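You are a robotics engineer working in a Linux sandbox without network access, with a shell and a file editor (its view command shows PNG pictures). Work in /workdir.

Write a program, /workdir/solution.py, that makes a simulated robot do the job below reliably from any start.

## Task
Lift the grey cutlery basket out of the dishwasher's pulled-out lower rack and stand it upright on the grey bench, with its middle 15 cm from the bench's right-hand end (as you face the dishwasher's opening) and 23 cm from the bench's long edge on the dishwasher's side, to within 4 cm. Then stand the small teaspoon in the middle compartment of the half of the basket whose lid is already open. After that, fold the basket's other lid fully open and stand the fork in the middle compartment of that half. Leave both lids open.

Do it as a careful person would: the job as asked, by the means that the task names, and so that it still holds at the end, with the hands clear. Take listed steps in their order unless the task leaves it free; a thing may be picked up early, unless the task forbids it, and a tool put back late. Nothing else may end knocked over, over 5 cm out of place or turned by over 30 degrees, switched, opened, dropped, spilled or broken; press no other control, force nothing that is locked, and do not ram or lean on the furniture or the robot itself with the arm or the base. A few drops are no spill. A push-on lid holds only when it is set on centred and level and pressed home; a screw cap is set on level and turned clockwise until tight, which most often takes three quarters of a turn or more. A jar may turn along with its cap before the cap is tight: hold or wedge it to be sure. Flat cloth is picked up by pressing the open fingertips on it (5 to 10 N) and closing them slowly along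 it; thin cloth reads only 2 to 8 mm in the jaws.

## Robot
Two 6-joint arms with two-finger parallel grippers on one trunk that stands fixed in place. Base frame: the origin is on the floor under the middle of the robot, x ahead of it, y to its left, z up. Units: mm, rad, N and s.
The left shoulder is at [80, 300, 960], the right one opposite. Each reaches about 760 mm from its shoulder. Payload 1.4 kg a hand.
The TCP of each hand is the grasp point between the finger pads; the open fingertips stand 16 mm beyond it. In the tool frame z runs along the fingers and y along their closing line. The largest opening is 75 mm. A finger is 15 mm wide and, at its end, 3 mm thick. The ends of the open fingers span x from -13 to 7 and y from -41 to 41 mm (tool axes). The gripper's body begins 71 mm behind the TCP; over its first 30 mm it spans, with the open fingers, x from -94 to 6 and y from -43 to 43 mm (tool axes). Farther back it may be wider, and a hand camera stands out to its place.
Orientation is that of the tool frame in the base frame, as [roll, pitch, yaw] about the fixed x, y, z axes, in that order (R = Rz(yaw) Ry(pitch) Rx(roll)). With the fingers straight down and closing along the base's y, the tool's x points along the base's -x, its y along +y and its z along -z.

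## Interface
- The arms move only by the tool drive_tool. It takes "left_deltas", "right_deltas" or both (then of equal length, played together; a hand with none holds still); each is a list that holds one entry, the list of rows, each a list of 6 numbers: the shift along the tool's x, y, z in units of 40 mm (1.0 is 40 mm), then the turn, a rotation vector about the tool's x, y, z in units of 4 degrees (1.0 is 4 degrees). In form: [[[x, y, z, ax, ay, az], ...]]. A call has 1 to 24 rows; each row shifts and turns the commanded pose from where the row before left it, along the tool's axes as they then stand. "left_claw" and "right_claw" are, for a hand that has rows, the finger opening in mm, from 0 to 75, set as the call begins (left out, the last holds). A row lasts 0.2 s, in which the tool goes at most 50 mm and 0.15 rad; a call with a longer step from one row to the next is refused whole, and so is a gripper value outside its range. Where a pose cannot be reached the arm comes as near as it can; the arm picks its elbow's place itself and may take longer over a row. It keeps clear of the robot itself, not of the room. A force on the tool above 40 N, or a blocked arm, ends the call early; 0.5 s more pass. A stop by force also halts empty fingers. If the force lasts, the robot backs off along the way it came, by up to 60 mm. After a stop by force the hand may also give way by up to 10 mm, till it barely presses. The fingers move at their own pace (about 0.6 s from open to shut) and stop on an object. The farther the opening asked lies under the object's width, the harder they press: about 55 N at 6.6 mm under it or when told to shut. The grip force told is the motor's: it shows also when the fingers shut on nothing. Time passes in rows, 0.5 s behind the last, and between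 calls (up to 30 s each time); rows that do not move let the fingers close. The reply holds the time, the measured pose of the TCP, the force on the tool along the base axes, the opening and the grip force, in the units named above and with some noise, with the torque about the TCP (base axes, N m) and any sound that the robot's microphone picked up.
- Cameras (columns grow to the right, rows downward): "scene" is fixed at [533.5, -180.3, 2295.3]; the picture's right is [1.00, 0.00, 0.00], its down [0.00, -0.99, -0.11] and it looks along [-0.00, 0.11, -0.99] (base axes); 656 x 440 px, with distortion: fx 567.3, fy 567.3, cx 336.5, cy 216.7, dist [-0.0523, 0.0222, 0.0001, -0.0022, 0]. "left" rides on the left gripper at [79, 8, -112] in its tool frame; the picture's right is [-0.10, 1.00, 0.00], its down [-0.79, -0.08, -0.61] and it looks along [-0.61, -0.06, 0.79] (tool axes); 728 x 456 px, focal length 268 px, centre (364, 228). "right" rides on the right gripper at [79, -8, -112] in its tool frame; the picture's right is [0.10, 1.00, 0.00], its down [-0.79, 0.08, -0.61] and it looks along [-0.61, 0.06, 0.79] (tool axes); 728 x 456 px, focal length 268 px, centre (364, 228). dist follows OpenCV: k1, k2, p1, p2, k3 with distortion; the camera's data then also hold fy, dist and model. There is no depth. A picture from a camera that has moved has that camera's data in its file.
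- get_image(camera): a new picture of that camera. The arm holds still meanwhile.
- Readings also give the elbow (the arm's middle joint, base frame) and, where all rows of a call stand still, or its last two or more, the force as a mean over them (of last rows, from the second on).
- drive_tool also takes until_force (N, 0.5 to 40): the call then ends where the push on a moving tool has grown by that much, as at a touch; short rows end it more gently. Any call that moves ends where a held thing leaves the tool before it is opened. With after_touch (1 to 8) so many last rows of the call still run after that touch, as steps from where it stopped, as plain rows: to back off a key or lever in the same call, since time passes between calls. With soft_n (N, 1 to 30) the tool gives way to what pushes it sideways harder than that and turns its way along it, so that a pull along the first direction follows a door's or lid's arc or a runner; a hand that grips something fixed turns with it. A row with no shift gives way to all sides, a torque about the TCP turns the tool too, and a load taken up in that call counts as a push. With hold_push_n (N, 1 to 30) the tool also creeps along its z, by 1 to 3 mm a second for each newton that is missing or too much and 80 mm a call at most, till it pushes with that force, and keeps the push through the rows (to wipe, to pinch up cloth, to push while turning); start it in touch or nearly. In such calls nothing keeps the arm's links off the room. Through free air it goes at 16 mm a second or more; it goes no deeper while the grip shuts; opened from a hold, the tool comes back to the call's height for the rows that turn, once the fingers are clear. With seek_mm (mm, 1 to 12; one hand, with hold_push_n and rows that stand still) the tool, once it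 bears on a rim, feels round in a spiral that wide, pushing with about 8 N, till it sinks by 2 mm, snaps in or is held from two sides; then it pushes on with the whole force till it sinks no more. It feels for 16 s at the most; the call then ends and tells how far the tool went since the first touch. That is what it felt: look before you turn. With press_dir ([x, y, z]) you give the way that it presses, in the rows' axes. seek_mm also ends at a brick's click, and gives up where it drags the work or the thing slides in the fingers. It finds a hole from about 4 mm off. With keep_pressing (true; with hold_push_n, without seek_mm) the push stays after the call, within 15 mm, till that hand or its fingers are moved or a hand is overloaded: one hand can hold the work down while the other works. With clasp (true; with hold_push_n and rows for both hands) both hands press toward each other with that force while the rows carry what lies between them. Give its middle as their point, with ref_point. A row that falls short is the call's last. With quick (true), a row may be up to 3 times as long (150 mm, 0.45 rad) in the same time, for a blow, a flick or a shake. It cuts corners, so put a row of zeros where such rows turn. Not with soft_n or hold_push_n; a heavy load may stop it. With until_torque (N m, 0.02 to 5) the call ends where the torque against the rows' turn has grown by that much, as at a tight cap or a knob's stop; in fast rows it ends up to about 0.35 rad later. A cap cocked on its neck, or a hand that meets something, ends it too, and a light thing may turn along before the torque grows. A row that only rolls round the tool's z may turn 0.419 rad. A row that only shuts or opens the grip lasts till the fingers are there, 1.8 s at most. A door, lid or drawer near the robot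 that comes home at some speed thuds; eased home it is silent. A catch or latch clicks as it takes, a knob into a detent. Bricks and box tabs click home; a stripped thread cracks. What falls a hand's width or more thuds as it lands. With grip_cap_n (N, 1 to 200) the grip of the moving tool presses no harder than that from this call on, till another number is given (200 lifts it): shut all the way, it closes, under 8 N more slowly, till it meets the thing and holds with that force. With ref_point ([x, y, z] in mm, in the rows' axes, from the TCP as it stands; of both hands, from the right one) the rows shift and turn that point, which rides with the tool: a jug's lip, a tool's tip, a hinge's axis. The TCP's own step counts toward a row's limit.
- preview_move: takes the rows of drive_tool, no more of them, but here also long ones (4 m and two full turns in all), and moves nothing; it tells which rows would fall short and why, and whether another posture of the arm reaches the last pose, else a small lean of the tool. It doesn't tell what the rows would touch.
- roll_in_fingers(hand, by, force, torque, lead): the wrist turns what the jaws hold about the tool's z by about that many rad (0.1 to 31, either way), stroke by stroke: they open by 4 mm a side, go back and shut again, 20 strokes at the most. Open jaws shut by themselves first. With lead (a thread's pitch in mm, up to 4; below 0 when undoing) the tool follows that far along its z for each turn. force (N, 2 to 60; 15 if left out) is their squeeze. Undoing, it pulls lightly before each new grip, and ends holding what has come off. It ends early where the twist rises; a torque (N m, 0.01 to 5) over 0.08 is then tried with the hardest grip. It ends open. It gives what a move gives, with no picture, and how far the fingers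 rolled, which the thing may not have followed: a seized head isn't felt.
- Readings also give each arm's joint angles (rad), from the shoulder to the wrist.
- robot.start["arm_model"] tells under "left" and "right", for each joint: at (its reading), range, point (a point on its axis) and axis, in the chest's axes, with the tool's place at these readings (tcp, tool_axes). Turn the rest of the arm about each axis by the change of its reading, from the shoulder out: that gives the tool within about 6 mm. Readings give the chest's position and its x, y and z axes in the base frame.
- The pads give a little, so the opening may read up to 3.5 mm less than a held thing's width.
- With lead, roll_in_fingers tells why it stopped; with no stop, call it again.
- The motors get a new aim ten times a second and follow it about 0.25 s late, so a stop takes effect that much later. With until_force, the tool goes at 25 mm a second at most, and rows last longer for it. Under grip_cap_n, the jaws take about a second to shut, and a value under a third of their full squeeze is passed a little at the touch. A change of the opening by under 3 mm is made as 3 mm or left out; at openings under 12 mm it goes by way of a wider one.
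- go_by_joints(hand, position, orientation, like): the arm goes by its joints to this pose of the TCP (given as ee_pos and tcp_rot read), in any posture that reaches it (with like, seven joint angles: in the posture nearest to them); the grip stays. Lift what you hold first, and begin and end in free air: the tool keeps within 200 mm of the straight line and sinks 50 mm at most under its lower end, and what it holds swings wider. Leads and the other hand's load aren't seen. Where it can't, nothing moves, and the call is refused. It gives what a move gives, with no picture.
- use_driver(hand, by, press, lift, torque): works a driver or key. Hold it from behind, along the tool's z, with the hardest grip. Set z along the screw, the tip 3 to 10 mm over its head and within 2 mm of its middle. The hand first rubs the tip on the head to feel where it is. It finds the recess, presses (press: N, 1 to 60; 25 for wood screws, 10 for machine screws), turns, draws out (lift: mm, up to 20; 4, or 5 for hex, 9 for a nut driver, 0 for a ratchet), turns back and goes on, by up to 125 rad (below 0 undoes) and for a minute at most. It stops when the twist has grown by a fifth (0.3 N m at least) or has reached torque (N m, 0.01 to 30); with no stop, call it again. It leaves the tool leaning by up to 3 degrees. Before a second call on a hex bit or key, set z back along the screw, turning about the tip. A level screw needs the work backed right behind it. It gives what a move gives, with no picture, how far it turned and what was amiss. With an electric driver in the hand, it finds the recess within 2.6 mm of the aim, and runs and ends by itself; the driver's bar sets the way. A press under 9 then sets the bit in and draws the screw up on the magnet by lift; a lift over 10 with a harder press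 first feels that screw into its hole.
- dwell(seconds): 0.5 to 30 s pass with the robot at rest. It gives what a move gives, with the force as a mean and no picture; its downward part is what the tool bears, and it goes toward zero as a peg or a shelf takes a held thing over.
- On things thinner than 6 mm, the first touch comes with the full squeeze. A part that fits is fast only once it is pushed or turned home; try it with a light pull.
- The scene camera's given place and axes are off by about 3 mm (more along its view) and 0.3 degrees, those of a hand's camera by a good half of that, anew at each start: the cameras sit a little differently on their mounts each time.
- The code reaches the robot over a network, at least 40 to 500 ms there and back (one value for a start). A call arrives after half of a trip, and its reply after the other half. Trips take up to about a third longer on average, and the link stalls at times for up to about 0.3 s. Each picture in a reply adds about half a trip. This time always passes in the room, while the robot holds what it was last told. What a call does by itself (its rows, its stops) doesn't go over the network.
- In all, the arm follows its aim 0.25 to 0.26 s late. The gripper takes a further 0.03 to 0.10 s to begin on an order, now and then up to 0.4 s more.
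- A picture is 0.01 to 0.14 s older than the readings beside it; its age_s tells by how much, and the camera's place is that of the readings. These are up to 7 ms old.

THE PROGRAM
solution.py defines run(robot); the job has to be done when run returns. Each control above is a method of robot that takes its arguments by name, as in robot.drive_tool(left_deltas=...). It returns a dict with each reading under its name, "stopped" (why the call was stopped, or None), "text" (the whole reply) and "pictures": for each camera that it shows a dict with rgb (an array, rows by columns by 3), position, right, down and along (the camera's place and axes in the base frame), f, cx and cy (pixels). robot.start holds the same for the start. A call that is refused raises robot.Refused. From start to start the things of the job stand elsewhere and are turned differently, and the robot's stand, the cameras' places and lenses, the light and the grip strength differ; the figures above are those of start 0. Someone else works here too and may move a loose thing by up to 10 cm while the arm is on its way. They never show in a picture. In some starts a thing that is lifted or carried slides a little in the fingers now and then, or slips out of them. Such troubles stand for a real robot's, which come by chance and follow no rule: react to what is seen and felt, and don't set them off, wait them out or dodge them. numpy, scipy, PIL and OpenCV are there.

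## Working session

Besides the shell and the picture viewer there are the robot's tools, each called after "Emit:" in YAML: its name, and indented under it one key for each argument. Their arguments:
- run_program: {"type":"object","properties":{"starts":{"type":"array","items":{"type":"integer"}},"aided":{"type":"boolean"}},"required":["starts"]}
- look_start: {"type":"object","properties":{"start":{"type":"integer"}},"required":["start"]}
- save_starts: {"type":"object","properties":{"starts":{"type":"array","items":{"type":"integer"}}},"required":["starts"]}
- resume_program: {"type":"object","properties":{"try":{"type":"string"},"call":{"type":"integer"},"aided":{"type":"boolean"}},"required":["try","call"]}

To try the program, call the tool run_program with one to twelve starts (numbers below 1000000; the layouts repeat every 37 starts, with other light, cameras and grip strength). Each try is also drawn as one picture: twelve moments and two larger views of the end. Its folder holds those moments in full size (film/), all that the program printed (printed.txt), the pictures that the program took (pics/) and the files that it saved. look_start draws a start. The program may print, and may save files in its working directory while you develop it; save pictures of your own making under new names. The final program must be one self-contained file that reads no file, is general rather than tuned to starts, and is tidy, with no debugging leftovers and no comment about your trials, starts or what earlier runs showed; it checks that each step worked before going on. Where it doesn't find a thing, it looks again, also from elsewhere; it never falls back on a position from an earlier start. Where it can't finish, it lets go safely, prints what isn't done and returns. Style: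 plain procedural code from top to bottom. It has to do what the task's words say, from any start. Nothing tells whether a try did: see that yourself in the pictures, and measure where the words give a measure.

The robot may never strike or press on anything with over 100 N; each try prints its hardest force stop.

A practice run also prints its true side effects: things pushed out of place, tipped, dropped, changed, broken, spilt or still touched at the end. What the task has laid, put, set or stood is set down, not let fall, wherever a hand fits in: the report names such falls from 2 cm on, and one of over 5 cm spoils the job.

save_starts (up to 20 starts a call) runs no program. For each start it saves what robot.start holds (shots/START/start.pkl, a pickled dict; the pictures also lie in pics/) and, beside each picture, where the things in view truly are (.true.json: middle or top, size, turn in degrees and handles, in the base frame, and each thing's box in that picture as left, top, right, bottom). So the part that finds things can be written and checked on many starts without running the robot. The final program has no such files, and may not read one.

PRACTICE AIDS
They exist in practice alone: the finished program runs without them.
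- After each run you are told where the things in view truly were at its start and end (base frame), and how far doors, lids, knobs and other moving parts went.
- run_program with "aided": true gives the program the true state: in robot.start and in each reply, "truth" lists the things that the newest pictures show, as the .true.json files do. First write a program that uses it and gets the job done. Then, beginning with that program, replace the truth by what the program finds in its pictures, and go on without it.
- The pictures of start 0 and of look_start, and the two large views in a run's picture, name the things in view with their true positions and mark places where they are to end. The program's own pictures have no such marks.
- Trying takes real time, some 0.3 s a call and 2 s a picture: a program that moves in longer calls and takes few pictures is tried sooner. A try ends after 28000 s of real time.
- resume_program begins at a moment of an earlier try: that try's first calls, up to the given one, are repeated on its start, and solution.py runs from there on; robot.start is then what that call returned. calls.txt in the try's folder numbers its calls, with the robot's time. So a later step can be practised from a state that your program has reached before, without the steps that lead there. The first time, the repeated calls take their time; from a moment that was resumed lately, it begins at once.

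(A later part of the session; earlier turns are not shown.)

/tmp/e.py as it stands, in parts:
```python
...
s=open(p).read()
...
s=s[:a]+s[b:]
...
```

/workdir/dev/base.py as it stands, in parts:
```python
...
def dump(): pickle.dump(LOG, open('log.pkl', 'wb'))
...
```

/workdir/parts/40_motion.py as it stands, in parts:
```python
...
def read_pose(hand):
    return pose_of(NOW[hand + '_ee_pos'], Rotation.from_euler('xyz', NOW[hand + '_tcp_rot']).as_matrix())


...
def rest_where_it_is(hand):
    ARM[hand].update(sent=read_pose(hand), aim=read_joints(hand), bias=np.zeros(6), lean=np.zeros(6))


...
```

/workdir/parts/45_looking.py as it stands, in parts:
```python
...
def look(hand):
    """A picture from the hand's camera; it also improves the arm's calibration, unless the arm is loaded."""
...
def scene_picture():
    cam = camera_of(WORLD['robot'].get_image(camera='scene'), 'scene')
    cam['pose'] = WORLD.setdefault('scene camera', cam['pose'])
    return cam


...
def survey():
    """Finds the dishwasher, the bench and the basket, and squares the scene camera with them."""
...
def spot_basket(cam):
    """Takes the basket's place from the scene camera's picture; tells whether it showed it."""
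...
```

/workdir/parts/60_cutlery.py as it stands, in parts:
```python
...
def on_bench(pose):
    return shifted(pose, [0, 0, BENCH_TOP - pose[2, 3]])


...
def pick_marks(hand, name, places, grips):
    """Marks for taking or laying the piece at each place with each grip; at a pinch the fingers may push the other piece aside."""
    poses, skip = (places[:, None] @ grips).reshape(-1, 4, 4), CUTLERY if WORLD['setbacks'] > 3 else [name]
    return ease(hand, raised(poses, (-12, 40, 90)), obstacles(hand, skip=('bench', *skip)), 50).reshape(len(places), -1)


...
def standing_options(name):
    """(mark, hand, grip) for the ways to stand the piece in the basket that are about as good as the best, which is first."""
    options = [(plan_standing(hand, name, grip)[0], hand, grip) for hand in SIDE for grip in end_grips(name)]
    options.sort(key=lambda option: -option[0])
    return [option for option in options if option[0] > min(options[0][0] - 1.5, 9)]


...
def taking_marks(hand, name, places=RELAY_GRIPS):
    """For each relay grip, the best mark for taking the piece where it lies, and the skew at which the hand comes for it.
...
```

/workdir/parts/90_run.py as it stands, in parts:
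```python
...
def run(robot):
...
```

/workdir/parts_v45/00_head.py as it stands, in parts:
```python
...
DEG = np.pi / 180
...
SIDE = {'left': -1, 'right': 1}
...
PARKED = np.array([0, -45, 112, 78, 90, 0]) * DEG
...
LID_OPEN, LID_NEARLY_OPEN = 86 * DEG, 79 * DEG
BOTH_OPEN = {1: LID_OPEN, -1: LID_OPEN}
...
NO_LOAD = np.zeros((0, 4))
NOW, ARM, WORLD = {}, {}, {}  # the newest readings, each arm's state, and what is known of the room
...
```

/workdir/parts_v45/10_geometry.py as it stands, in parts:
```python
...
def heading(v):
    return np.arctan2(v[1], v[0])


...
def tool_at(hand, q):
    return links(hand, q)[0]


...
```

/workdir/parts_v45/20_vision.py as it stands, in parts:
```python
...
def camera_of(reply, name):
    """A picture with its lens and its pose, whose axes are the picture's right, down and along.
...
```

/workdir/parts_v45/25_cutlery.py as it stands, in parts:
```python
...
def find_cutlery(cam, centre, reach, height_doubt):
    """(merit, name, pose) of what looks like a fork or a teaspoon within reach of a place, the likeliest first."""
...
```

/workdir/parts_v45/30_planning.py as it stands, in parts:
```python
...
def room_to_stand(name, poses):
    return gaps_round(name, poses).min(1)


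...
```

Emit:
run_program:
  starts: [2000,2001,2002,2003,2004,2005,2006,2007,2008,2009,2010,2011]

```text
start 2000: the program ran to its end; ended at 500 s after 280 calls; force stops 0; side effects: none; picture: runs/047_start2000/film.png
truly, at the start (base frame, mm): cutlery basket middle [696.0, -236.0, 946.0], turned 165.0 degrees; loading bench top [1000.0, 85.0, 710.0], turned -180.0 degrees; teaspoon middle [483.0, 158.0, 717.0], turned 2.0 degrees; right basket lid middle [649.0, -224.0, 965.0], turned to -0.0 degrees (shut 0.0, open 86.0); fork middle [302.0, 244.0, 721.0], turned 28.0 degrees; steel dishwasher lower rack middle [710.0, -292.0, 880.0], slid to 525.0 (shut 0.0, open 525.0); left basket lid middle [710.0, -240.0, 1001.0], turned to 86.0 degrees (shut 0.0, open 86.0); steel dishwasher door middle [717.0, -266.0, 764.0], turned to 90.0 degrees (shut 0.0, open 90.0)
truly, at the end (base frame, mm): cutlery basket middle [334.0, -38.0, 819.0], turned -106.0 degrees; loading bench top [1000.0, 85.0, 710.0], turned -180.0 degrees; teaspoon middle [364.0, 1.0, 776.0], turned 95.0 degrees; basket middle left well top [345.0, -1.0, 713.0], turned -106.0 degrees; right basket lid middle [330.0, -52.0, 874.0], turned to 86.0 degrees (shut 0.0, open 86.0); fork middle [324.0, -70.0, 810.0], turned -108.0 degrees; basket middle right well top [323.0, -76.0, 713.0], turned -106.0 degrees; left basket lid middle [338.0, -24.0, 874.0], turned to 85.9 degrees (shut 0.0, open 86.0)
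truly, parts that move: right basket lid turns from 0 (shut) to 86 (open) degrees: -0 at the start, -0 to 86 on the way, 86 at the end; steel dishwasher lower rack slides from 0 (shut) to 525 (open) mm: 525 at the start, 525 to 525 on the way, 525 at the end; left basket lid turns from 0 (shut) to 86 (open) degrees: 86 at the start, 81.1 to 86 on the way, 85.9 at the end; steel dishwasher door turns from 0 (shut) to 90 (open) degrees: 90 at the start, 90 to 90 on the way, 90 at the end; steel dishwasher tablet cover slides from 0 (shut) to 66 (open) mm: 66 at the start, 66 to 66 on the way, 66 at the end; steel dishwasher cover release key slides from 0 (shut) to 2 (open) mm: -0 at the start, -0 to -0 on the way, -0 at the end
Setback: the teaspoon is not where it was
Done.

start 2001: the program ran to its end; ended at 618 s after 316 calls; force stops 0; side effects: none; picture: runs/047_start2001/film.png
truly, at the start (base frame, mm): cutlery basket middle [696.0, -236.0, 946.0], turned 165.0 degrees; loading bench top [1000.0, 85.0, 710.0], turned -180.0 degrees; teaspoon middle [379.0, 312.0, 717.0], turned -120.0 degrees; right basket lid middle [649.0, -224.0, 965.0], turned to -0.0 degrees (shut 0.0, open 86.0); fork middle [251.0, 341.0, 721.0], turned -117.0 degrees; basket middle right well top [659.0, -226.0, 840.0], turned 165.0 degrees; steel dishwasher lower rack middle [710.0, -292.0, 880.0], slid to 525.0 (shut 0.0, open 525.0); left basket lid middle [710.0, -240.0, 1001.0], turned to 86.0 degrees (shut 0.0, open 86.0); steel dishwasher door middle [717.0, -266.0, 764.0], turned to 90.0 degrees (shut 0.0, open 90.0)
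truly, at the end (base frame, mm): cutlery basket middle [332.0, -44.0, 819.0], turned -104.0 degrees; loading bench top [1000.0, 85.0, 710.0], turned -180.0 degrees; teaspoon middle [339.0, -9.0, 780.0], turned 60.0 degrees; basket middle left well top [341.0, -6.0, 713.0], turned -104.0 degrees; right basket lid middle [328.0, -58.0, 874.0], turned to 86.0 degrees (shut 0.0, open 86.0); fork middle [318.0, -81.0, 809.0], turned -92.0 degrees; left basket lid middle [335.0, -30.0, 874.0], turned to 86.0 degrees (shut 0.0, open 86.0)
truly, parts that move: right basket lid turns from 0 (shut) to 86 (open) degrees: -0 at the start, -0 to 86 on the way, 86 at the end; steel dishwasher lower rack slides from 0 (shut) to 525 (open) mm: 525 at the start, 525 to 525 on the way, 525 at the end; left basket lid turns from 0 (shut) to 86 (open) degrees: 86 at the start, 81.3 to 86 on the way, 86 at the end; steel dishwasher door turns from 0 (shut) to 90 (open) degrees: 90 at the start, 90 to 90 on the way, 90 at the end; steel dishwasher tablet cover slides from 0 (shut) to 66 (open) mm: 66 at the start, 66 to 66 on the way, 66 at the end; steel dishwasher cover release key slides from 0 (shut) to 2 (open) mm: -0 at the start, -0 to -0 on the way, -0 at the end
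Setback: the fork cannot be taken that way
Setback: the fork is not where it was
Setback: the fork cannot be taken that way
Done.

start 2002: the program ran to its end; ended at 477 s after 239 calls; force stops 0; side effects: none; picture: runs/047_start2002/film.png
truly, at the start (base frame, mm): cutlery basket middle [696.0, -236.0, 946.0], turned 165.0 degrees; loading bench top [1000.0, 85.0, 710.0], turned -180.0 degrees; teaspoon middle [581.0, 223.0, 717.0], turned -78.0 degrees; right basket lid middle [649.0, -224.0, 965.0], turned to -0.0 degrees (shut 0.0, open 86.0); fork middle [258.0, 313.0, 721.0], turned 10.0 degrees; steel dishwasher lower rack middle [710.0, -292.0, 880.0], slid to 525.0 (shut 0.0, open 525.0); left basket lid middle [710.0, -240.0, 1001.0], turned to 86.0 degrees (shut 0.0, open 86.0); steel dishwasher door middle [717.0, -266.0, 764.0], turned to 90.0 degrees (shut 0.0, open 90.0)
truly, at the end (base frame, mm): cutlery basket middle [333.0, -44.0, 819.0], turned -105.0 degrees; loading bench top [1000.0, 85.0, 710.0], turned -180.0 degrees; teaspoon middle [331.0, -1.0, 776.0], turned 34.0 degrees; basket middle left well top [343.0, -6.0, 713.0], turned -105.0 degrees; right basket lid middle [329.0, -58.0, 874.0], turned to 86.0 degrees (shut 0.0, open 86.0); fork middle [329.0, -67.0, 811.0], turned 77.0 degrees; basket middle right well top [323.0, -82.0, 713.0], turned -105.0 degrees; left basket lid middle [336.0, -30.0, 874.0], turned to 85.9 degrees (shut 0.0, open 86.0)
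truly, parts that move: right basket lid turns from 0 (shut) to 86 (open) degrees: -0 at the start, -0 to 86 on the way, 86 at the end; steel dishwasher lower rack slides from 0 (shut) to 525 (open) mm: 525 at the start, 524.9 to 525 on the way, 524.9 at the end; left basket lid turns from 0 (shut) to 86 (open) degrees: 86 at the start, 85 to 86 on the way, 85.9 at the end; steel dishwasher door turns from 0 (shut) to 90 (open) degrees: 90 at the start, 90 to 90 on the way, 90 at the end; steel dishwasher tablet cover slides from 0 (shut) to 66 (open) mm: 66 at the start, 66 to 66 on the way, 66 at the end; steel dishwasher cover release key slides from 0 (shut) to 2 (open) mm: -0 at the start, -0 to -0 on the way, -0 at the end
Done.

start 2003: the program ran to its end; ended at 703 s after 386 calls; force stops 0; side effects: none; picture: runs/047_start2003/film.png
truly, at the start (base frame, mm): cutlery basket middle [696.0, -286.0, 946.0], turned 165.0 degrees; loading bench top [1000.0, 35.0, 710.0], turned -180.0 degrees; teaspoon middle [509.0, 199.0, 717.0], turned 136.0 degrees; right basket lid middle [649.0, -274.0, 965.0], turned to -0.0 degrees (shut 0.0, open 86.0); fork middle [321.0, 310.0, 721.0], turned -20.0 degrees; steel dishwasher lower rack middle [710.0, -342.0, 880.0], slid to 525.0 (shut 0.0, open 525.0); left basket lid middle [710.0, -290.0, 1001.0], turned to 86.0 degrees (shut 0.0, open 86.0); steel dishwasher door middle [717.0, -316.0, 764.0], turned to 90.0 degrees (shut 0.0, open 90.0)
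truly, at the end (base frame, mm): cutlery basket middle [331.0, -90.0, 819.0], turned -105.0 degrees; loading bench top [1000.0, 35.0, 710.0], turned -180.0 degrees; teaspoon middle [331.0, -55.0, 777.0], turned 14.0 degrees; basket middle left well top [341.0, -53.0, 713.0], turned -105.0 degrees; right basket lid middle [328.0, -105.0, 874.0], turned to 86.0 degrees (shut 0.0, open 86.0); fork middle [323.0, -117.0, 811.0], turned 77.0 degrees; basket middle right well top [322.0, -128.0, 713.0], turned -105.0 degrees; left basket lid middle [335.0, -76.0, 874.0], turned to 85.9 degrees (shut 0.0, open 86.0)
truly, parts that move: right basket lid turns from 0 (shut) to 86 (open) degrees: -0 at the start, -0 to 86 on the way, 86 at the end; steel dishwasher lower rack slides from 0 (shut) to 525 (open) mm: 525 at the start, 525 to 525 on the way, 525 at the end; left basket lid turns from 0 (shut) to 86 (open) degrees: 86 at the start, 81.5 to 86 on the way, 85.9 at the end; steel dishwasher door turns from 0 (shut) to 90 (open) degrees: 90 at the start, 90 to 90 on the way, 90 at the end; steel dishwasher tablet cover slides from 0 (shut) to 66 (open) mm: 66 at the start, 66 to 66 on the way, 66 at the end; steel dishwasher cover release key slides from 0 (shut) to 2 (open) mm: -0 at the start, -0 to -0 on the way, -0 at the end
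Setback: the right arm was stopped in row 6 (right hand): the held thing left the tool; the commanded pose is now the measured one
Setback: the right hand does not see the basket where it was
Done.

start 2004: the program ran to its end; ended at 542 s after 277 calls; force stops 1, the hardest at 40 N; side effects: none; picture: runs/047_start2004/film.png
truly, at the start (base frame, mm): cutlery basket middle [696.0, -286.0, 946.0], turned 165.0 degrees; loading bench top [1000.0, 35.0, 710.0], turned -180.0 degrees; teaspoon middle [407.0, 204.0, 717.0], turned 101.0 degrees; right basket lid middle [649.0, -274.0, 965.0], turned to -0.0 degrees (shut 0.0, open 86.0); fork middle [243.0, 157.0, 721.0], turned 91.0 degrees; steel dishwasher lower rack middle [710.0, -342.0, 880.0], slid to 525.0 (shut 0.0, open 525.0); left basket lid middle [710.0, -290.0, 1001.0], turned to 86.0 degrees (shut 0.0, open 86.0); steel dishwasher door middle [717.0, -316.0, 764.0], turned to 90.0 degrees (shut 0.0, open 90.0)
truly, at the end (base frame, mm): cutlery basket middle [334.0, -86.0, 819.0], turned -105.0 degrees; loading bench top [1000.0, 35.0, 710.0], turned -180.0 degrees; teaspoon middle [340.0, -48.0, 780.0], turned 55.0 degrees; right basket lid middle [330.0, -100.0, 874.0], turned to 86.0 degrees (shut 0.0, open 86.0); fork middle [322.0, -121.0, 809.0], turned -105.0 degrees; basket middle right well top [324.0, -124.0, 713.0], turned -105.0 degrees; left basket lid middle [338.0, -72.0, 874.0], turned to 85.9 degrees (shut 0.0, open 86.0)
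truly, parts that move: right basket lid turns from 0 (shut) to 86 (open) degrees: -0 at the start, -0 to 86 on the way, 86 at the end; steel dishwasher lower rack slides from 0 (shut) to 525 (open) mm: 525 at the start, 525 to 525 on the way, 525 at the end; left basket lid turns from 0 (shut) to 86 (open) degrees: 86 at the start, 82.2 to 86 on the way, 85.9 at the end; steel dishwasher door turns from 0 (shut) to 90 (open) degrees: 90 at the start, 90 to 90 on the way, 90 at the end; steel dishwasher tablet cover slides from 0 (shut) to 66 (open) mm: 66 at the start, 66 to 66 on the way, 66 at the end; steel dishwasher cover release key slides from 0 (shut) to 2 (open) mm: -0 at the start, -0 to -0 on the way, -0 at the end; steel dishwasher programme dial turns from 0 (shut) to 135 (open) degrees: 90 at the start, 90 to 90 on the way, 90 at the end
Setback: the teaspoon is not where it was
Setback: the left arm was stopped in row 1 (left hand): the force on the tool passed its limit at 40 N (the readings are from after the stop); the commanded pose is now the measured one
Done.

start 2005: the program ran to its end; ended at 680 s after 276 calls; force stops 0; side effects: none; picture: runs/047_start2005/film.png
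truly, at the start (base frame, mm): cutlery basket middle [696.0, -236.0, 946.0], turned 165.0 degrees; loading bench top [1000.0, 85.0, 710.0], turned -180.0 degrees; teaspoon middle [405.0, 310.0, 717.0], turned -151.0 degrees; right basket lid middle [649.0, -224.0, 965.0], turned to -0.0 degrees (shut 0.0, open 86.0); fork middle [251.0, 178.0, 721.0], turned -131.0 degrees; basket middle right well top [659.0, -226.0, 840.0], turned 165.0 degrees; steel dishwasher lower rack middle [710.0, -292.0, 880.0], slid to 525.0 (shut 0.0, open 525.0); left basket lid middle [710.0, -240.0, 1001.0], turned to 86.0 degrees (shut 0.0, open 86.0); steel dishwasher door middle [717.0, -266.0, 764.0], turned to 90.0 degrees (shut 0.0, open 90.0)
truly, at the end (base frame, mm): cutlery basket middle [344.0, -38.0, 819.0], turned -115.0 degrees; loading bench top [1000.0, 85.0, 710.0], turned -180.0 degrees; teaspoon middle [360.0, -3.0, 779.0], turned 74.0 degrees; right basket lid middle [337.0, -52.0, 874.0], turned to 85.9 degrees (shut 0.0, open 86.0); fork middle [431.0, 177.0, 712.0], turned -5.0 degrees; basket middle right well top [327.0, -74.0, 713.0], turned -115.0 degrees; left basket lid middle [350.0, -25.0, 874.0], turned to 86.0 degrees (shut 0.0, open 86.0)
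truly, parts that move: right basket lid turns from 0 (shut) to 86 (open) degrees: -0 at the start, -0 to 86 on the way, 85.9 at the end; steel dishwasher lower rack slides from 0 (shut) to 525 (open) mm: 525 at the start, 525 to 525 on the way, 525 at the end; left basket lid turns from 0 (shut) to 86 (open) degrees: 86 at the start, 81.8 to 86 on the way, 86 at the end; steel dishwasher door turns from 0 (shut) to 90 (open) degrees: 90 at the start, 90 to 90 on the way, 90 at the end; steel dishwasher tablet cover slides from 0 (shut) to 66 (open) mm: 66 at the start, 66 to 66 on the way, 66 at the end; steel dishwasher cover release key slides from 0 (shut) to 2 (open) mm: -0 at the start, -0 to -0 on the way, -0 at the end
Setback: the fork is not where it was
Setback: the left arm was stopped in row 15 (left hand): the held thing left the tool; the commanded pose is now the measured one
Setback: the left arm falls short
Setback: the fork cannot be taken that way
Setback: the fork cannot be taken that way
Setback: the fork cannot be taken that way
Setback: the fork cannot be taken that way
Setback: the fork cannot be taken that way
Setback: the fork cannot be taken that way
Setback: the fork cannot be taken that way
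Not done: stand the fork in the basket; see that the second lid is still open; see that the first lid is still open; see that the basket is still in its place

start 2006: the program ran to its end; ended at 494 s after 281 calls; force stops 0; side effects: none; picture: runs/047_start2006/film.png
truly, at the start (base frame, mm): cutlery basket middle [696.0, -236.0, 946.0], turned 165.0 degrees; loading bench top [1000.0, 85.0, 710.0], turned -180.0 degrees; teaspoon middle [559.0, 200.0, 717.0], turned 11.0 degrees; right basket lid middle [649.0, -224.0, 965.0], turned to -0.0 degrees (shut 0.0, open 86.0); fork middle [334.0, 124.0, 721.0], turned 3.0 degrees; basket middle right well top [659.0, -226.0, 840.0], turned 165.0 degrees; steel dishwasher lower rack middle [710.0, -292.0, 880.0], slid to 525.0 (shut 0.0, open 525.0); left basket lid middle [710.0, -240.0, 1001.0], turned to 86.0 degrees (shut 0.0, open 86.0); steel dishwasher door middle [717.0, -266.0, 764.0], turned to 90.0 degrees (shut 0.0, open 90.0)
truly, at the end (base frame, mm): cutlery basket middle [333.0, -37.0, 819.0], turned -105.0 degrees; loading bench top [1000.0, 85.0, 710.0], turned -180.0 degrees; teaspoon middle [323.0, 0.0, 780.0], turned 36.0 degrees; right basket lid middle [329.0, -51.0, 874.0], turned to 86.0 degrees (shut 0.0, open 86.0); fork middle [324.0, -77.0, 808.0], turned -100.0 degrees; basket middle right well top [323.0, -75.0, 713.0], turned -105.0 degrees; left basket lid middle [337.0, -23.0, 874.0], turned to 86.0 degrees (shut 0.0, open 86.0)
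truly, parts that move: right basket lid turns from 0 (shut) to 86 (open) degrees: -0 at the start, -0 to 86 on the way, 86 at the end; steel dishwasher lower rack slides from 0 (shut) to 525 (open) mm: 525 at the start, 525 to 525 on the way, 525 at the end; left basket lid turns from 0 (shut) to 86 (open) degrees: 86 at the start, 76.9 to 86 on the way, 86 at the end; steel dishwasher door turns from 0 (shut) to 90 (open) degrees: 90 at the start, 90 to 90 on the way, 90 at the end; steel dishwasher tablet cover slides from 0 (shut) to 66 (open) mm: 66 at the start, 66 to 66 on the way, 66 at the end; steel dishwasher cover release key slides from 0 (shut) to 2 (open) mm: -0 at the start, -0 to -0 on the way, -0 at the end
Done.

start 2007: the program ran to its end; ended at 472 s after 256 calls; force stops 0; side effects: none; picture: runs/047_start2007/film.png
truly, at the start (base frame, mm): cutlery basket middle [696.0, -236.0, 946.0], turned 165.0 degrees; loading bench top [1000.0, 85.0, 710.0], turned -180.0 degrees; teaspoon middle [460.0, 351.0, 717.0], turned 83.0 degrees; basket middle left well top [734.0, -246.0, 840.0], turned 165.0 degrees; right basket lid middle [649.0, -224.0, 965.0], turned to -0.0 degrees (shut 0.0, open 86.0); fork middle [241.0, 358.0, 721.0], turned -93.0 degrees; basket middle right well top [659.0, -226.0, 840.0], turned 165.0 degrees; steel dishwasher lower rack middle [710.0, -292.0, 880.0], slid to 525.0 (shut 0.0, open 525.0); left basket lid middle [710.0, -240.0, 1001.0], turned to 86.0 degrees (shut 0.0, open 86.0); steel dishwasher door middle [717.0, -266.0, 764.0], turned to 90.0 degrees (shut 0.0, open 90.0)
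truly, at the end (base frame, mm): cutlery basket middle [326.0, -51.0, 819.0], turned -104.0 degrees; loading bench top [1000.0, 85.0, 710.0], turned -180.0 degrees; teaspoon middle [335.0, -13.0, 779.0], turned 96.0 degrees; right basket lid middle [322.0, -65.0, 874.0], turned to 86.0 degrees (shut 0.0, open 86.0); fork middle [312.0, -82.0, 810.0], turned -91.0 degrees; left basket lid middle [330.0, -37.0, 874.0], turned to 86.0 degrees (shut 0.0, open 86.0)
truly, parts that move: right basket lid turns from 0 (shut) to 86 (open) degrees: -0 at the start, -0 to 86 on the way, 86 at the end; steel dishwasher lower rack slides from 0 (shut) to 525 (open) mm: 525 at the start, 525 to 525 on the way, 525 at the end; left basket lid turns from 0 (shut) to 86 (open) degrees: 86 at the start, 82.5 to 86 on the way, 86 at the end; steel dishwasher door turns from 0 (shut) to 90 (open) degrees: 90 at the start, 90 to 90 on the way, 90 at the end; steel dishwasher tablet cover slides from 0 (shut) to 66 (open) mm: 66 at the start, 66 to 66 on the way, 66 at the end; steel dishwasher cover release key slides from 0 (shut) to 2 (open) mm: -0 at the start, -0 to -0 on the way, -0 at the end
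Done.

start 2008: the program ran to its end; ended at 537 s after 279 calls; force stops 0; side effects: none; picture: runs/047_start2008/film.png
truly, at the start (base frame, mm): cutlery basket middle [696.0, -236.0, 946.0], turned 165.0 degrees; loading bench top [1000.0, 85.0, 710.0], turned -180.0 degrees; teaspoon middle [532.0, 216.0, 717.0], turned -155.0 degrees; right basket lid middle [649.0, -224.0, 965.0], turned to -0.0 degrees (shut 0.0, open 86.0); fork middle [263.0, 296.0, 721.0], turned -104.0 degrees; steel dishwasher lower rack middle [710.0, -292.0, 880.0], slid to 525.0 (shut 0.0, open 525.0); left basket lid middle [710.0, -240.0, 1001.0], turned to 86.0 degrees (shut 0.0, open 86.0); steel dishwasher door middle [717.0, -266.0, 764.0], turned to 90.0 degrees (shut 0.0, open 90.0)
truly, at the end (base frame, mm): cutlery basket middle [333.0, -38.0, 819.0], turned -105.0 degrees; loading bench top [1000.0, 85.0, 710.0], turned -180.0 degrees; teaspoon middle [339.0, 22.0, 777.0], turned -61.0 degrees; basket middle left well top [343.0, 0.0, 713.0], turned -105.0 degrees; right basket lid middle [329.0, -52.0, 874.0], turned to 86.0 degrees (shut 0.0, open 86.0); fork middle [326.0, -71.0, 810.0], turned -110.0 degrees; basket middle right well top [323.0, -76.0, 713.0], turned -105.0 degrees; left basket lid middle [337.0, -24.0, 874.0], turned to 85.9 degrees (shut 0.0, open 86.0)
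truly, parts that move: right basket lid turns from 0 (shut) to 86 (open) degrees: -0 at the start, -0 to 86 on the way, 86 at the end; steel dishwasher lower rack slides from 0 (shut) to 525 (open) mm: 525 at the start, 525 to 525 on the way, 525 at the end; left basket lid turns from 0 (shut) to 86 (open) degrees: 86 at the start, 84.3 to 86 on the way, 85.9 at the end; steel dishwasher door turns from 0 (shut) to 90 (open) degrees: 90 at the start, 90 to 90 on the way, 90 at the end; steel dishwasher tablet cover slides from 0 (shut) to 66 (open) mm: 66 at the start, 66 to 66 on the way, 66 at the end; steel dishwasher cover release key slides from 0 (shut) to 2 (open) mm: -0 at the start, -0 to -0 on the way, -0 at the end
Setback: the left arm was stopped in row 7 (left hand): the held thing left the tool; the commanded pose is now the measured one
Done.

start 2009: the program ran to its end; ended at 615 s after 325 calls; force stops 0; side effects: none; picture: runs/047_start2009/film.png
truly, at the start (base frame, mm): cutlery basket middle [696.0, -286.0, 946.0], turned 165.0 degrees; loading bench top [1000.0, 35.0, 710.0], turned -180.0 degrees; teaspoon middle [474.0, 171.0, 717.0], turned 64.0 degrees; right basket lid middle [649.0, -274.0, 965.0], turned to -0.0 degrees (shut 0.0, open 86.0); fork middle [317.0, 237.0, 721.0], turned 13.0 degrees; steel dishwasher lower rack middle [710.0, -342.0, 880.0], slid to 525.0 (shut 0.0, open 525.0); left basket lid middle [710.0, -290.0, 1001.0], turned to 86.0 degrees (shut 0.0, open 86.0); steel dishwasher door middle [717.0, -316.0, 764.0], turned to 90.0 degrees (shut 0.0, open 90.0)
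truly, at the end (base frame, mm): cutlery basket middle [333.0, -90.0, 819.0], turned -105.0 degrees; loading bench top [1000.0, 35.0, 710.0], turned -180.0 degrees; teaspoon middle [349.0, -54.0, 779.0], turned 59.0 degrees; basket middle left well top [343.0, -53.0, 713.0], turned -105.0 degrees; right basket lid middle [329.0, -105.0, 874.0], turned to 86.0 degrees (shut 0.0, open 86.0); fork middle [320.0, -122.0, 810.0], turned -98.0 degrees; basket middle right well top [323.0, -128.0, 713.0], turned -105.0 degrees; left basket lid middle [337.0, -76.0, 874.0], turned to 85.9 degrees (shut 0.0, open 86.0)
truly, parts that move: right basket lid turns from 0 (shut) to 86 (open) degrees: -0 at the start, -0 to 86 on the way, 86 at the end; steel dishwasher lower rack slides from 0 (shut) to 525 (open) mm: 525 at the start, 525 to 525 on the way, 525 at the end; left basket lid turns from 0 (shut) to 86 (open) degrees: 86 at the start, 85.9 to 86 on the way, 85.9 at the end; steel dishwasher door turns from 0 (shut) to 90 (open) degrees: 90 at the start, 90 to 90 on the way, 90 at the end; steel dishwasher tablet cover slides from 0 (shut) to 66 (open) mm: 66 at the start, 66 to 66 on the way, 66 at the end; steel dishwasher cover release key slides from 0 (shut) to 2 (open) mm: -0 at the start, -0 to -0 on the way, -0 at the end
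Setback: the teaspoon is not where it was
Setback: the left hand does not hold the teaspoon: it is 1.7 mm open
Setback: the left hand does not hold the teaspoon: it is 1.4 mm open
Done.

start 2010: the program ran to its end; ended at 575 s after 295 calls; force stops 0; side effects: none; picture: runs/047_start2010/film.png
truly, at the start (base frame, mm): cutlery basket middle [746.0, -286.0, 946.0], turned 165.0 degrees; loading bench top [1050.0, 35.0, 710.0], turned -180.0 degrees; teaspoon middle [393.0, 112.0, 717.0], turned 73.0 degrees; right basket lid middle [699.0, -274.0, 965.0], turned to -0.0 degrees (shut 0.0, open 86.0); fork middle [332.0, 281.0, 721.0], turned -153.0 degrees; basket middle right well top [709.0, -276.0, 840.0], turned 165.0 degrees; steel dishwasher lower rack middle [760.0, -342.0, 880.0], slid to 525.0 (shut 0.0, open 525.0); left basket lid middle [760.0, -290.0, 1001.0], turned to 86.0 degrees (shut 0.0, open 86.0); steel dishwasher door middle [767.0, -316.0, 764.0], turned to 90.0 degrees (shut 0.0, open 90.0)
truly, at the end (base frame, mm): cutlery basket middle [382.0, -84.0, 819.0], turned -107.0 degrees; loading bench top [1050.0, 35.0, 710.0], turned -180.0 degrees; teaspoon middle [404.0, -44.0, 778.0], turned 75.0 degrees; basket middle left well top [393.0, -46.0, 713.0], turned -107.0 degrees; right basket lid middle [378.0, -98.0, 874.0], turned to 86.0 degrees (shut 0.0, open 86.0); fork middle [369.0, -116.0, 810.0], turned -101.0 degrees; basket middle right well top [371.0, -121.0, 713.0], turned -107.0 degrees; left basket lid middle [386.0, -70.0, 874.0], turned to 86.0 degrees (shut 0.0, open 86.0)
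truly, parts that move: right basket lid turns from 0 (shut) to 86 (open) degrees: -0 at the start, -0 to 86 on the way, 86 at the end; steel dishwasher lower rack slides from 0 (shut) to 525 (open) mm: 525 at the start, 524.9 to 525 on the way, 524.9 at the end; left basket lid turns from 0 (shut) to 86 (open) degrees: 86 at the start, 82.9 to 86 on the way, 86 at the end; steel dishwasher door turns from 0 (shut) to 90 (open) degrees: 90 at the start, 90 to 90 on the way, 90 at the end; steel dishwasher tablet cover slides from 0 (shut) to 66 (open) mm: 66 at the start, 66 to 66 on the way, 66 at the end; steel dishwasher cover release key slides from 0 (shut) to 2 (open) mm: -0 at the start, -0 to -0 on the way, -0 at the end
Done.

start 2011: the program ran to its end; ended at 517 s after 288 calls; force stops 0; side effects: none; picture: runs/047_start2011/film.png
truly, at the start (base frame, mm): cutlery basket middle [696.0, -286.0, 946.0], turned 165.0 degrees; loading bench top [1000.0, 35.0, 710.0], turned -180.0 degrees; teaspoon middle [599.0, 150.0, 717.0], turned 82.0 degrees; basket middle left well top [734.0, -296.0, 840.0], turned 165.0 degrees; right basket lid middle [649.0, -274.0, 965.0], turned to -0.0 degrees (shut 0.0, open 86.0); fork middle [289.0, 130.0, 721.0], turned -168.0 degrees; steel dishwasher lower rack middle [710.0, -342.0, 880.0], slid to 525.0 (shut 0.0, open 525.0); left basket lid middle [710.0, -290.0, 1001.0], turned to 86.0 degrees (shut 0.0, open 86.0); steel dishwasher door middle [717.0, -316.0, 764.0], turned to 90.0 degrees (shut 0.0, open 90.0)
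truly, at the end (base frame, mm): cutlery basket middle [335.0, -96.0, 819.0], turned -104.0 degrees; loading bench top [1000.0, 35.0, 710.0], turned -180.0 degrees; teaspoon middle [334.0, -54.0, 776.0], turned 33.0 degrees; right basket lid middle [332.0, -110.0, 874.0], turned to 86.0 degrees (shut 0.0, open 86.0); fork middle [323.0, -124.0, 810.0], turned -104.0 degrees; basket middle right well top [326.0, -134.0, 713.0], turned -104.0 degrees; left basket lid middle [339.0, -82.0, 874.0], turned to 85.9 degrees (shut 0.0, open 86.0)
truly, parts that move: right basket lid turns from 0 (shut) to 86 (open) degrees: -0 at the start, -0 to 86 on the way, 86 at the end; steel dishwasher lower rack slides from 0 (shut) to 525 (open) mm: 525 at the start, 525 to 525 on the way, 525 at the end; left basket lid turns from 0 (shut) to 86 (open) degrees: 86 at the start, 83.7 to 86 on the way, 85.9 at the end; steel dishwasher door turns from 0 (shut) to 90 (open) degrees: 90 at the start, 90 to 90 on the way, 90 at the end; steel dishwasher tablet cover slides from 0 (shut) to 66 (open) mm: 66 at the start, 66 to 66 on the way, 66 at the end; steel dishwasher cover release key slides from 0 (shut) to 2 (open) mm: -0 at the start, -0 to -0 on the way, -0 at the end
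Setback: the left hand does not hold the teaspoon: it is 0.0 mm open
Done.
```

```bash
cd /workdir; cp solution.py final_v47.py
```

```text
(no output)
```

```bash
cd /workdir; cmp solution.py final_v47.py && echo same; ls runs/047_start2005 runs/047_start2005/pics | head -120 | tr '\n' ' '; echo; tail -75 runs/047_start2005/calls.txt | tr '\n' ';'
```

```text
same
runs/047_start2005: calls.txt film film.png pics printed.txt solution.py  runs/047_start2005/pics: 000_left.json 000_left.png 000_right.json 000_right.png 000_scene.json 000_scene.png 004_scene.json 004_scene.png 005_left.json 005_left.png 006_right.json 006_right.png 007_scene.json 007_scene.png 011_left.json 011_left.png 015_scene.json 015_scene.png 018_right.json 018_right.png 021_right.json 021_right.png 035_scene.json 035_scene.png 038_scene.json 038_scene.png 060_scene.json 060_scene.png 061_scene.json 061_scene.png 063_left.json 063_left.png 066_scene.json 066_scene.png 070_left.json 070_left.png 075_left.json 075_left.png 087_left.json 087_left.png 090_left.json 090_left.png 092_left.json 092_left.png 095_left.json 095_left.png 119_scene.json 119_scene.png 121_right.json 121_right.png 128_right.json 128_right.png 137_scene.json 137_scene.png 139_right.json 139_right.png 141_scene.json 141_scene.png 145_left.json 145_left.png 148_left.json 148_left.png 151_scene.json 151_scene.png 153_left.json 153_left.png 156_scene.json 156_scene.png 160_left.json 160_left.png 164_left.json 164_left.png 176_left.json 176_left.png 182_scene.json 182_scene.png 184_left.json 184_left.png 186_scene.json 186_scene.png 189_left.json 189_left.png 194_scene.json 194_scene.png 197_left.json 197_left.png 205_left.json 205_left.png 220_scene.json 220_scene.png 222_right.json 222_right.png 224_right.json 224_right.png 229_left.json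 229_left.png 231_scene.json 231_scene.png 234_left.json 234_left.png 239_left.json 239_left.png 252_left.json 252_left.png 268_scene.json 268_scene.png 272_right.json 272_right.png 276_scene.json 276_scene.png 279_left.json 
202 470.9 s drive_tool;203 471.9 s drive_tool;204 472.8 s drive_tool;205 473.6 s drive_tool;206 473.8 s get_image;207 474.9 s drive_tool;208 475.8 s drive_tool;209 476.7 s drive_tool;210 477.5 s drive_tool;211 478.4 s drive_tool;212 479.2 s drive_tool;213 480.1 s drive_tool;214 481.0 s drive_tool;215 482.6 s drive_tool;216 484.7 s drive_tool;217 485.6 s drive_tool;218 485.8 s get_image;219 490.7 s drive_tool;220 491.8 s drive_tool;221 493.3 s drive_tool;222 494.1 s drive_tool;223 495.0 s drive_tool;224 495.9 s drive_tool;225 496.7 s drive_tool;226 497.6 s drive_tool;227 498.5 s drive_tool;228 499.4 s drive_tool;229 500.4 s drive_tool;230 502.3 s drive_tool;231 503.9 s drive_tool;232 507.9 s drive_tool;233 508.1 s get_image;234 513.5 s drive_tool;235 519.0 s drive_tool;236 520.7 s drive_tool;237 520.8 s get_image;238 525.1 s drive_tool;239 530.6 s drive_tool;240 531.9 s drive_tool;241 532.0 s get_image;242 543.9 s drive_tool;243 549.2 s drive_tool;244 549.4 s get_image;245 558.0 s drive_tool;246 558.2 s get_image;247 564.3 s drive_tool;248 570.4 s drive_tool;249 572.5 s drive_tool;250 572.6 s get_image;251 582.2 s drive_tool;252 584.1 s drive_tool;253 584.3 s get_image;254 595.5 s drive_tool;255 600.2 s drive_tool;256 600.4 s get_image;257 608.1 s drive_tool;258 608.3 s get_image;259 614.2 s drive_tool;260 620.3 s drive_tool;261 622.4 s drive_tool;262 622.5 s get_image;263 632.1 s drive_tool;264 634.2 s drive_tool;265 634.4 s get_image;266 645.2 s drive_tool;267 649.3 s drive_tool;268 649.4 s get_image;269 657.2 s drive_tool;270 657.4 s get_image;271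 663.1 s drive_tool;272 668.7 s drive_tool;273 669.8 s drive_tool;274 670.0 s get_image;275 679.3 s drive_tool;276 680.3 s drive_tool;
```

View /workdir/runs/047_start2005/film.png

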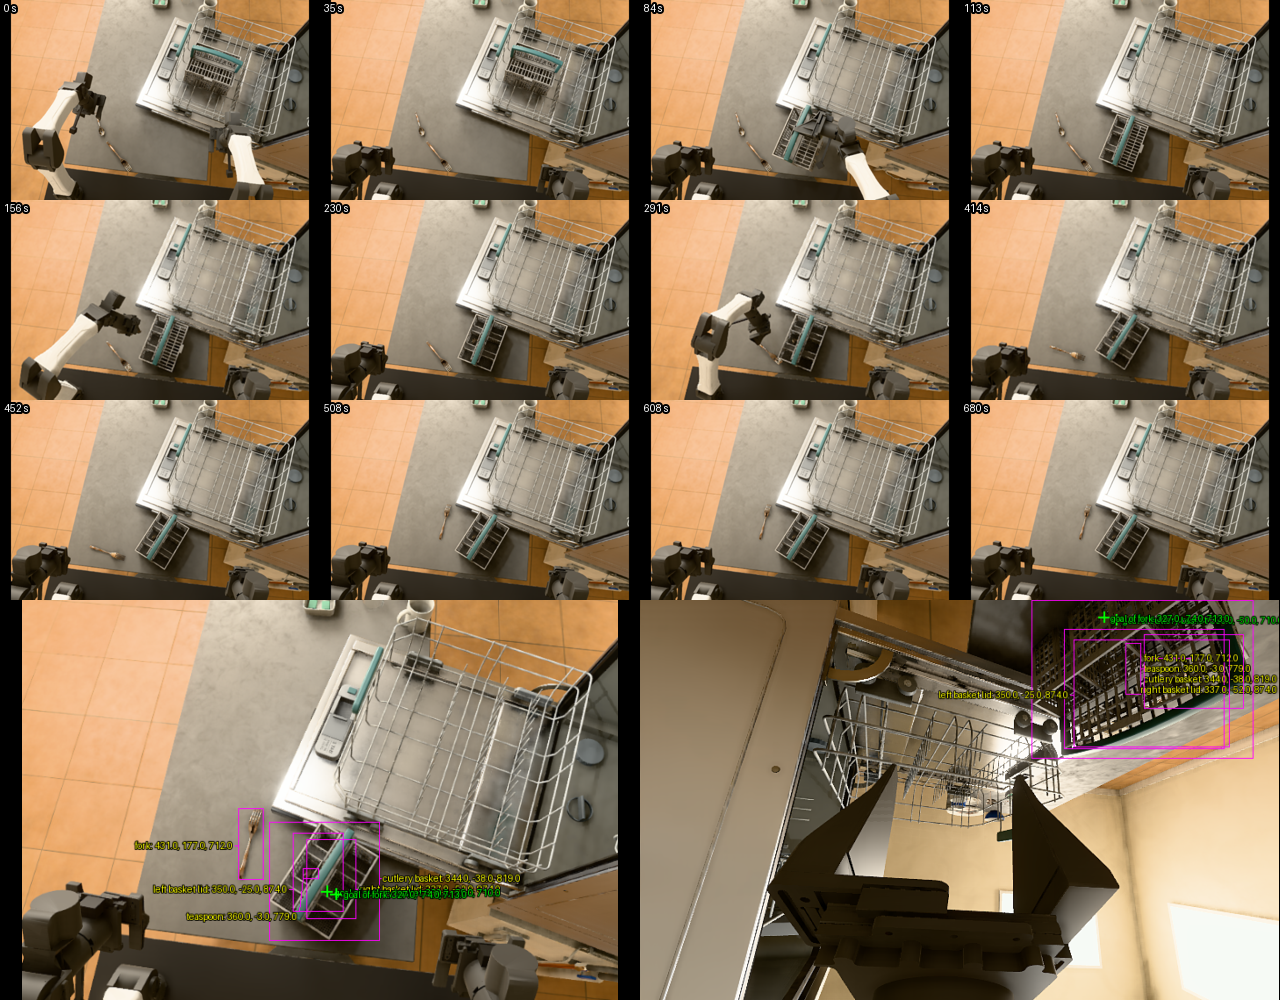

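```bash
cd /workdir; ls runs/047_start2005/pics | grep png | tail -22 | tr '\n' ' '; echo; cat runs/047_start2005/pics/$(ls runs/047_start2005/pics | grep right.json | tail -1); echo; cat > /tmp/m.py <<'E'
import cv2,glob,sys,numpy as np
fs=sys.argv[2:]; ims=[cv2.resize(cv2.imread(f),(546,342)) for f in fs]
for f,i in zip(fs,ims): cv2.putText(i,f.split('/')[-1],(5,18),0,.6,(0,255,255),2)
c=int(sys.argv[1])
while len(ims)%c: ims.append(0*ims[0])
cv2.imwrite('/workdir/view/m.png',np.vstack([np.hstack(ims[k:k+c]) for k in range(0,len(ims),c)]))
E
python3 /tmp/m.py 3 $(ls runs/047_start2005/pics/*.png | tail -9)
```

```text
220_scene.png 222_right.png 224_right.png 229_left.png 231_scene.png 234_left.png 239_left.png 252_left.png 268_scene.png 272_right.png 276_scene.png 279_left.png 281_scene.png 285_right.png 288_scene.png 291_left.png 293_scene.png 297_right.png 300_scene.png 303_left.png 305_scene.png 309_right.png 
{"position": [349.2, 25.5, 978.8], "right": [-0.9459, -0.1118, -0.3044], "down": [-0.3157, 0.5311, 0.7862], "along": [0.0738, 0.8399, -0.5378], "f": 268.4, "cx": 364.0, "cy": 228.0, "age_s": 0.045}
```

View /workdir/view/m.png

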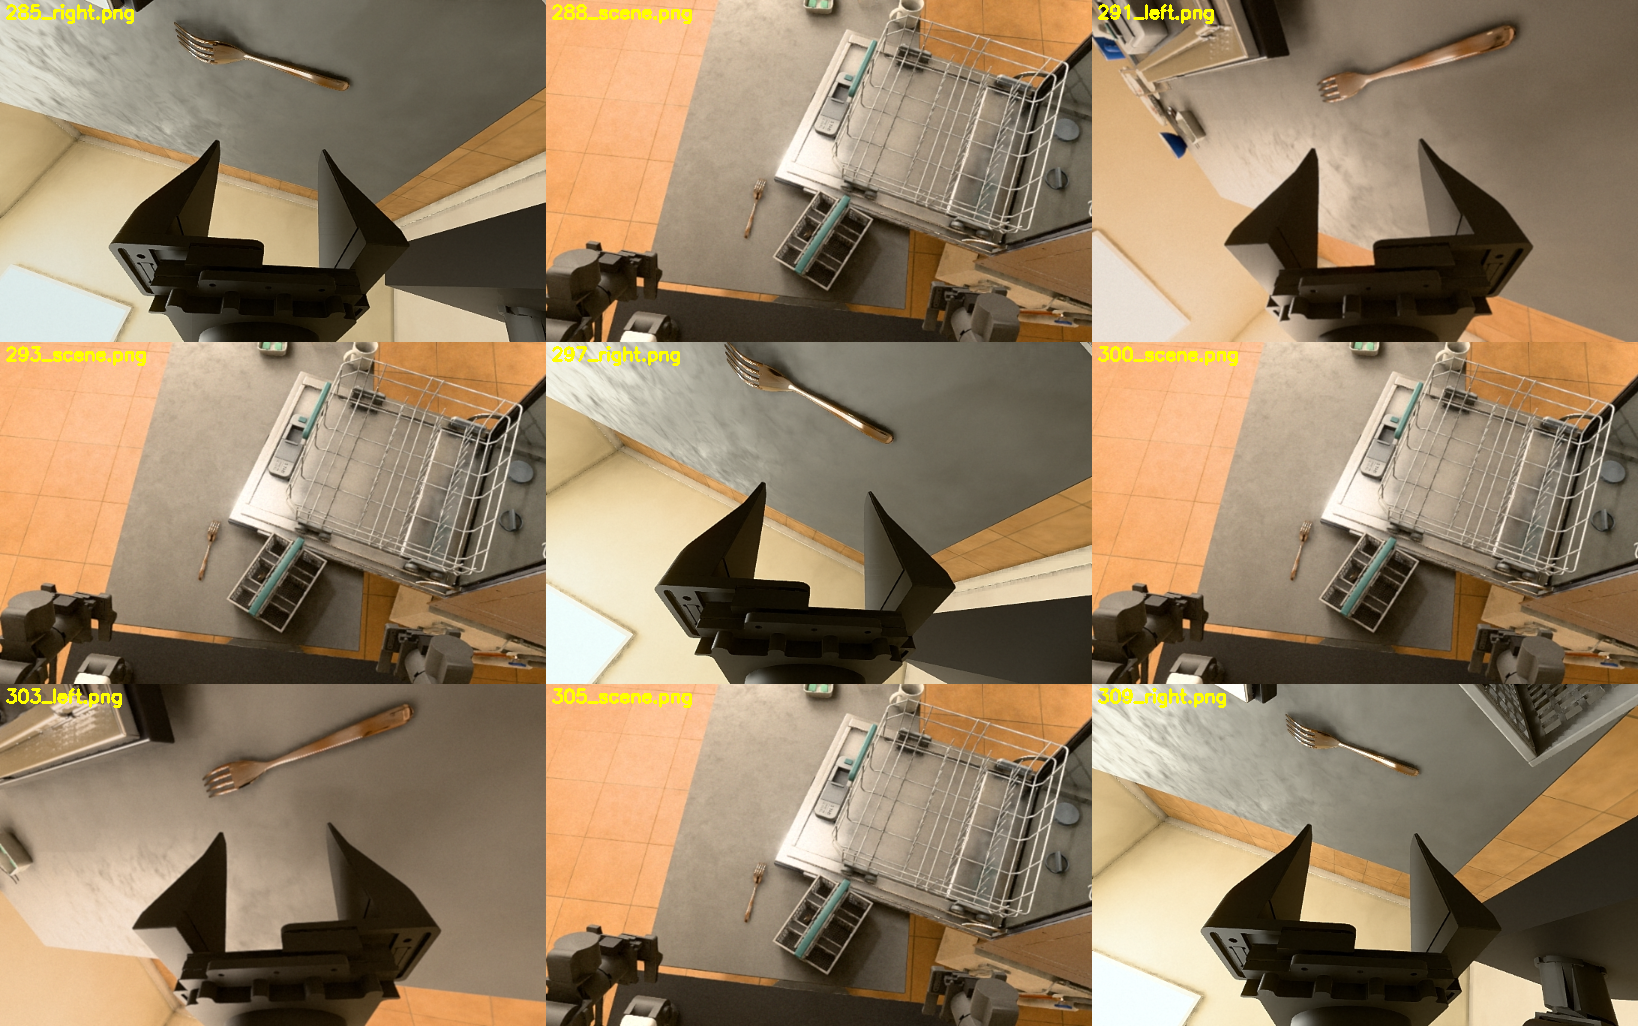

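Emit:
save_starts:
  starts: [2005,2004]

```text
shots/2005: start.pkl, pics/000_scene.true.json, pics/000_right.true.json, pics/000_left.true.json
shots/2004: start.pkl, pics/000_scene.true.json, pics/000_right.true.json, pics/000_left.true.json
```

```bash
cd /workdir; cat > dev/replay_pics.py <<'E'
"""Replays the pictures of an unlogged run."""
from load import *
from PIL import Image
def pics(run):
    for f in sorted(glob.glob(f'/workdir/runs/{run}/pics/*.png')):
        n,name=f.split('/')[-1][:-4].split('_')
        if int(n): yield int(n),name,{'pictures':{name:dict(json.load(open(f[:-4]+'.json')),rgb=np.array(Image.open(f).convert('RGB')))}}
class Feed:
    def get_image(s,camera): return s.r
def begin(start):
    st=pickle.load(open(f'/workdir/shots/{start}/start.pkl','rb')); NOW.update(st); F=Feed()
    WORLD.update(robot=F,aside=0,lying={},standing={},lids={1:0,-1:LID_OPEN},setbacks=0)
    for h in SIDE:
        ARM[h]={'offset':np.zeros(6),'sightings':[],'mount':inv(read_pose(h))@camera_of(st,h)['pose'],'claw':75,'holds':None,'load':NO_LOAD,'trail':[]}
        T=tool_at(h,PARKED); NOW[h+'_ee_pos']=T[:3,3]; NOW[h+'_tcp_rot']=Rotation.from_matrix(T[:3,:3]).as_euler('xyz'); rest_where_it_is(h)
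    return F
E
cat > dev/t160.py <<'E'
from replay_pics import *
F=begin(2005)
for n,name,r in pics('047_start2005'):
    F.r=r
    if name=='scene':
        if 'bench' not in WORLD: survey()
        elif n>260 and n<270: spot_basket(scene_picture()); WORLD.update(lids=dict(BOTH_OPEN),standing={'teaspoon':-1}); print('basket',WORLD['basket'][:3,3],heading(WORLD['basket'][:,0])/DEG)
        continue
    cam=look(name)
    if n>260:
        fs=find_cutlery(cam,np.array([431,177,710.]),130,7)
        print(n,name,[(k,round(float(m),2),p[:3,3],round(heading(p[:,0])/DEG,1)) for m,k,p in fs if m>0.1])
        p=[p for m,k,p in fs if k=='fork'][0]; WORLD['lying']['fork']=p
        opts=standing_options('fork')
        print('   opts',[(round(float(m)),h[0],round(np.arcsin(-g[2,2])/DEG),round(float(pick_marks(h,'fork',p[None],g[None]).max()),1)) for m,h,g in opts], 'taking',[round(float(taking_marks(h,'fork')[0].max()),1) for h in SIDE], 'room', room_to_stand('fork',on_bench(p)[None]))
pickle.dump(({k:v for k,v in WORLD.items() if k!='robot'},ARM,NOW),open('/tmp/s2005.pkl','wb'))
E
export OMP_NUM_THREADS=1 OPENBLAS_NUM_THREADS=1; sleep 5; time python3 dev/t160.py
```

```text
basket [344.2 -39.3 710.1] -115.26996036291663
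272 right [('fork', 0.32, array([433.7, 182.6, 712.2]), np.float64(176.5)), ('fork', 0.14, array([294.1, 169.9, 721.8]), np.float64(-168.7))]
   opts [(13, 'r', 64, -255.2), (13, 'r', 64, -255.2), (13, 'r', 56, -255.2), (13, 'r', 56, -255.2), (12, 'r', 74, -255.2), (10, 'r', 56, -255.2), (10, 'r', 48, -255.2)] taking [36.0, 9.5] room [47.5]
279 left [('fork', 0.32, array([426.4, 178.1, 709.1]), np.float64(-4.7))]
   opts [(13, 'r', 64, 18.6), (13, 'r', 64, 14.3), (13, 'r', 56, 24.4), (13, 'r', 56, 20.7), (12, 'r', 74, -255.2), (10, 'r', 56, -67.0), (10, 'r', 48, 15.2)] taking [36.0, 24.4] room [35.6]
285 right [('fork', 0.31, array([435. , 182.5, 712.2]), np.float64(179.5)), ('fork', 0.2, array([303.4, 169.3, 722.6]), np.float64(-170.4))]
   opts [(13, 'r', 64, -255.2), (13, 'r', 56, -255.2), (13, 'r', 56, -255.2), (13, 'r', 64, -255.2), (12, 'r', 74, -255.2), (10, 'r', 56, -255.2), (10, 'r', 48, -255.2)] taking [36.0, 9.5] room [51.9]
291 left [('fork', 0.35, array([427. , 178.1, 709.2]), np.float64(-4.5)), ('teaspoon', 0.12, array([511.5, 150.2, 720.8]), np.float64(144.7)), ('teaspoon', 0.1, array([518.4, 180. , 699.3]), np.float64(-173.9))]
   opts [(13, 'r', 64, 19.6), (13, 'r', 56, 25.5), (13, 'r', 56, 21.1), (13, 'r', 64, 15.1), (12, 'r', 74, -255.2), (10, 'r', 56, -62.0), (10, 'r', 48, 16.1)] taking [36.0, 25.5] room [35.9]
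297 right [('fork', 0.29, array([432.9, 188. , 704.6]), np.float64(177.7)), ('fork', 0.21, array([301.1, 171. , 722.1]), np.float64(-170.1))]
   opts [(13, 'r', 64, -255.2), (13, 'r', 56, -255.2), (13, 'r', 56, -255.2), (13, 'r', 64, -255.2), (12, 'r', 74, -255.2), (10, 'r', 56, -255.2), (10, 'r', 48, -255.2)] taking [36.0, 8.0] room [54.6]
303 left [('fork', 0.36, array([427.2, 176.3, 695.4]), np.float64(-5.5)), ('teaspoon', 0.11, array([522. , 179.5, 698.7]), np.float64(-172.2))]
   opts [(13, 'r', 64, 18.0), (13, 'r', 56, 20.2), (13, 'r', 56, 22.1), (13, 'r', 64, 13.8), (12, 'r', 74, -72.4), (10, 'r', 56, -3.7), (10, 'r', 48, 16.2)] taking [36.0, 20.2] room [32.7]
309 right [('fork', 0.28, array([434.2, 179.3, 715. ]), np.float64(177.8)), ('fork', 0.14, array([292.3, 165.1, 718.6]), np.float64(-165.3))]
   opts [(13, 'r', 64, -255.2), (13, 'r', 56, -255.2), (13, 'r', 56, -255.2), (13, 'r', 64, -255.2), (12, 'r', 74, -255.2), (10, 'r', 56, -255.2), (10, 'r', 48, -255.2)] taking [36.0, 9.5] room [46.1]
real	0m53.627s
user	0m52.935s
sys	0m0.603s
```

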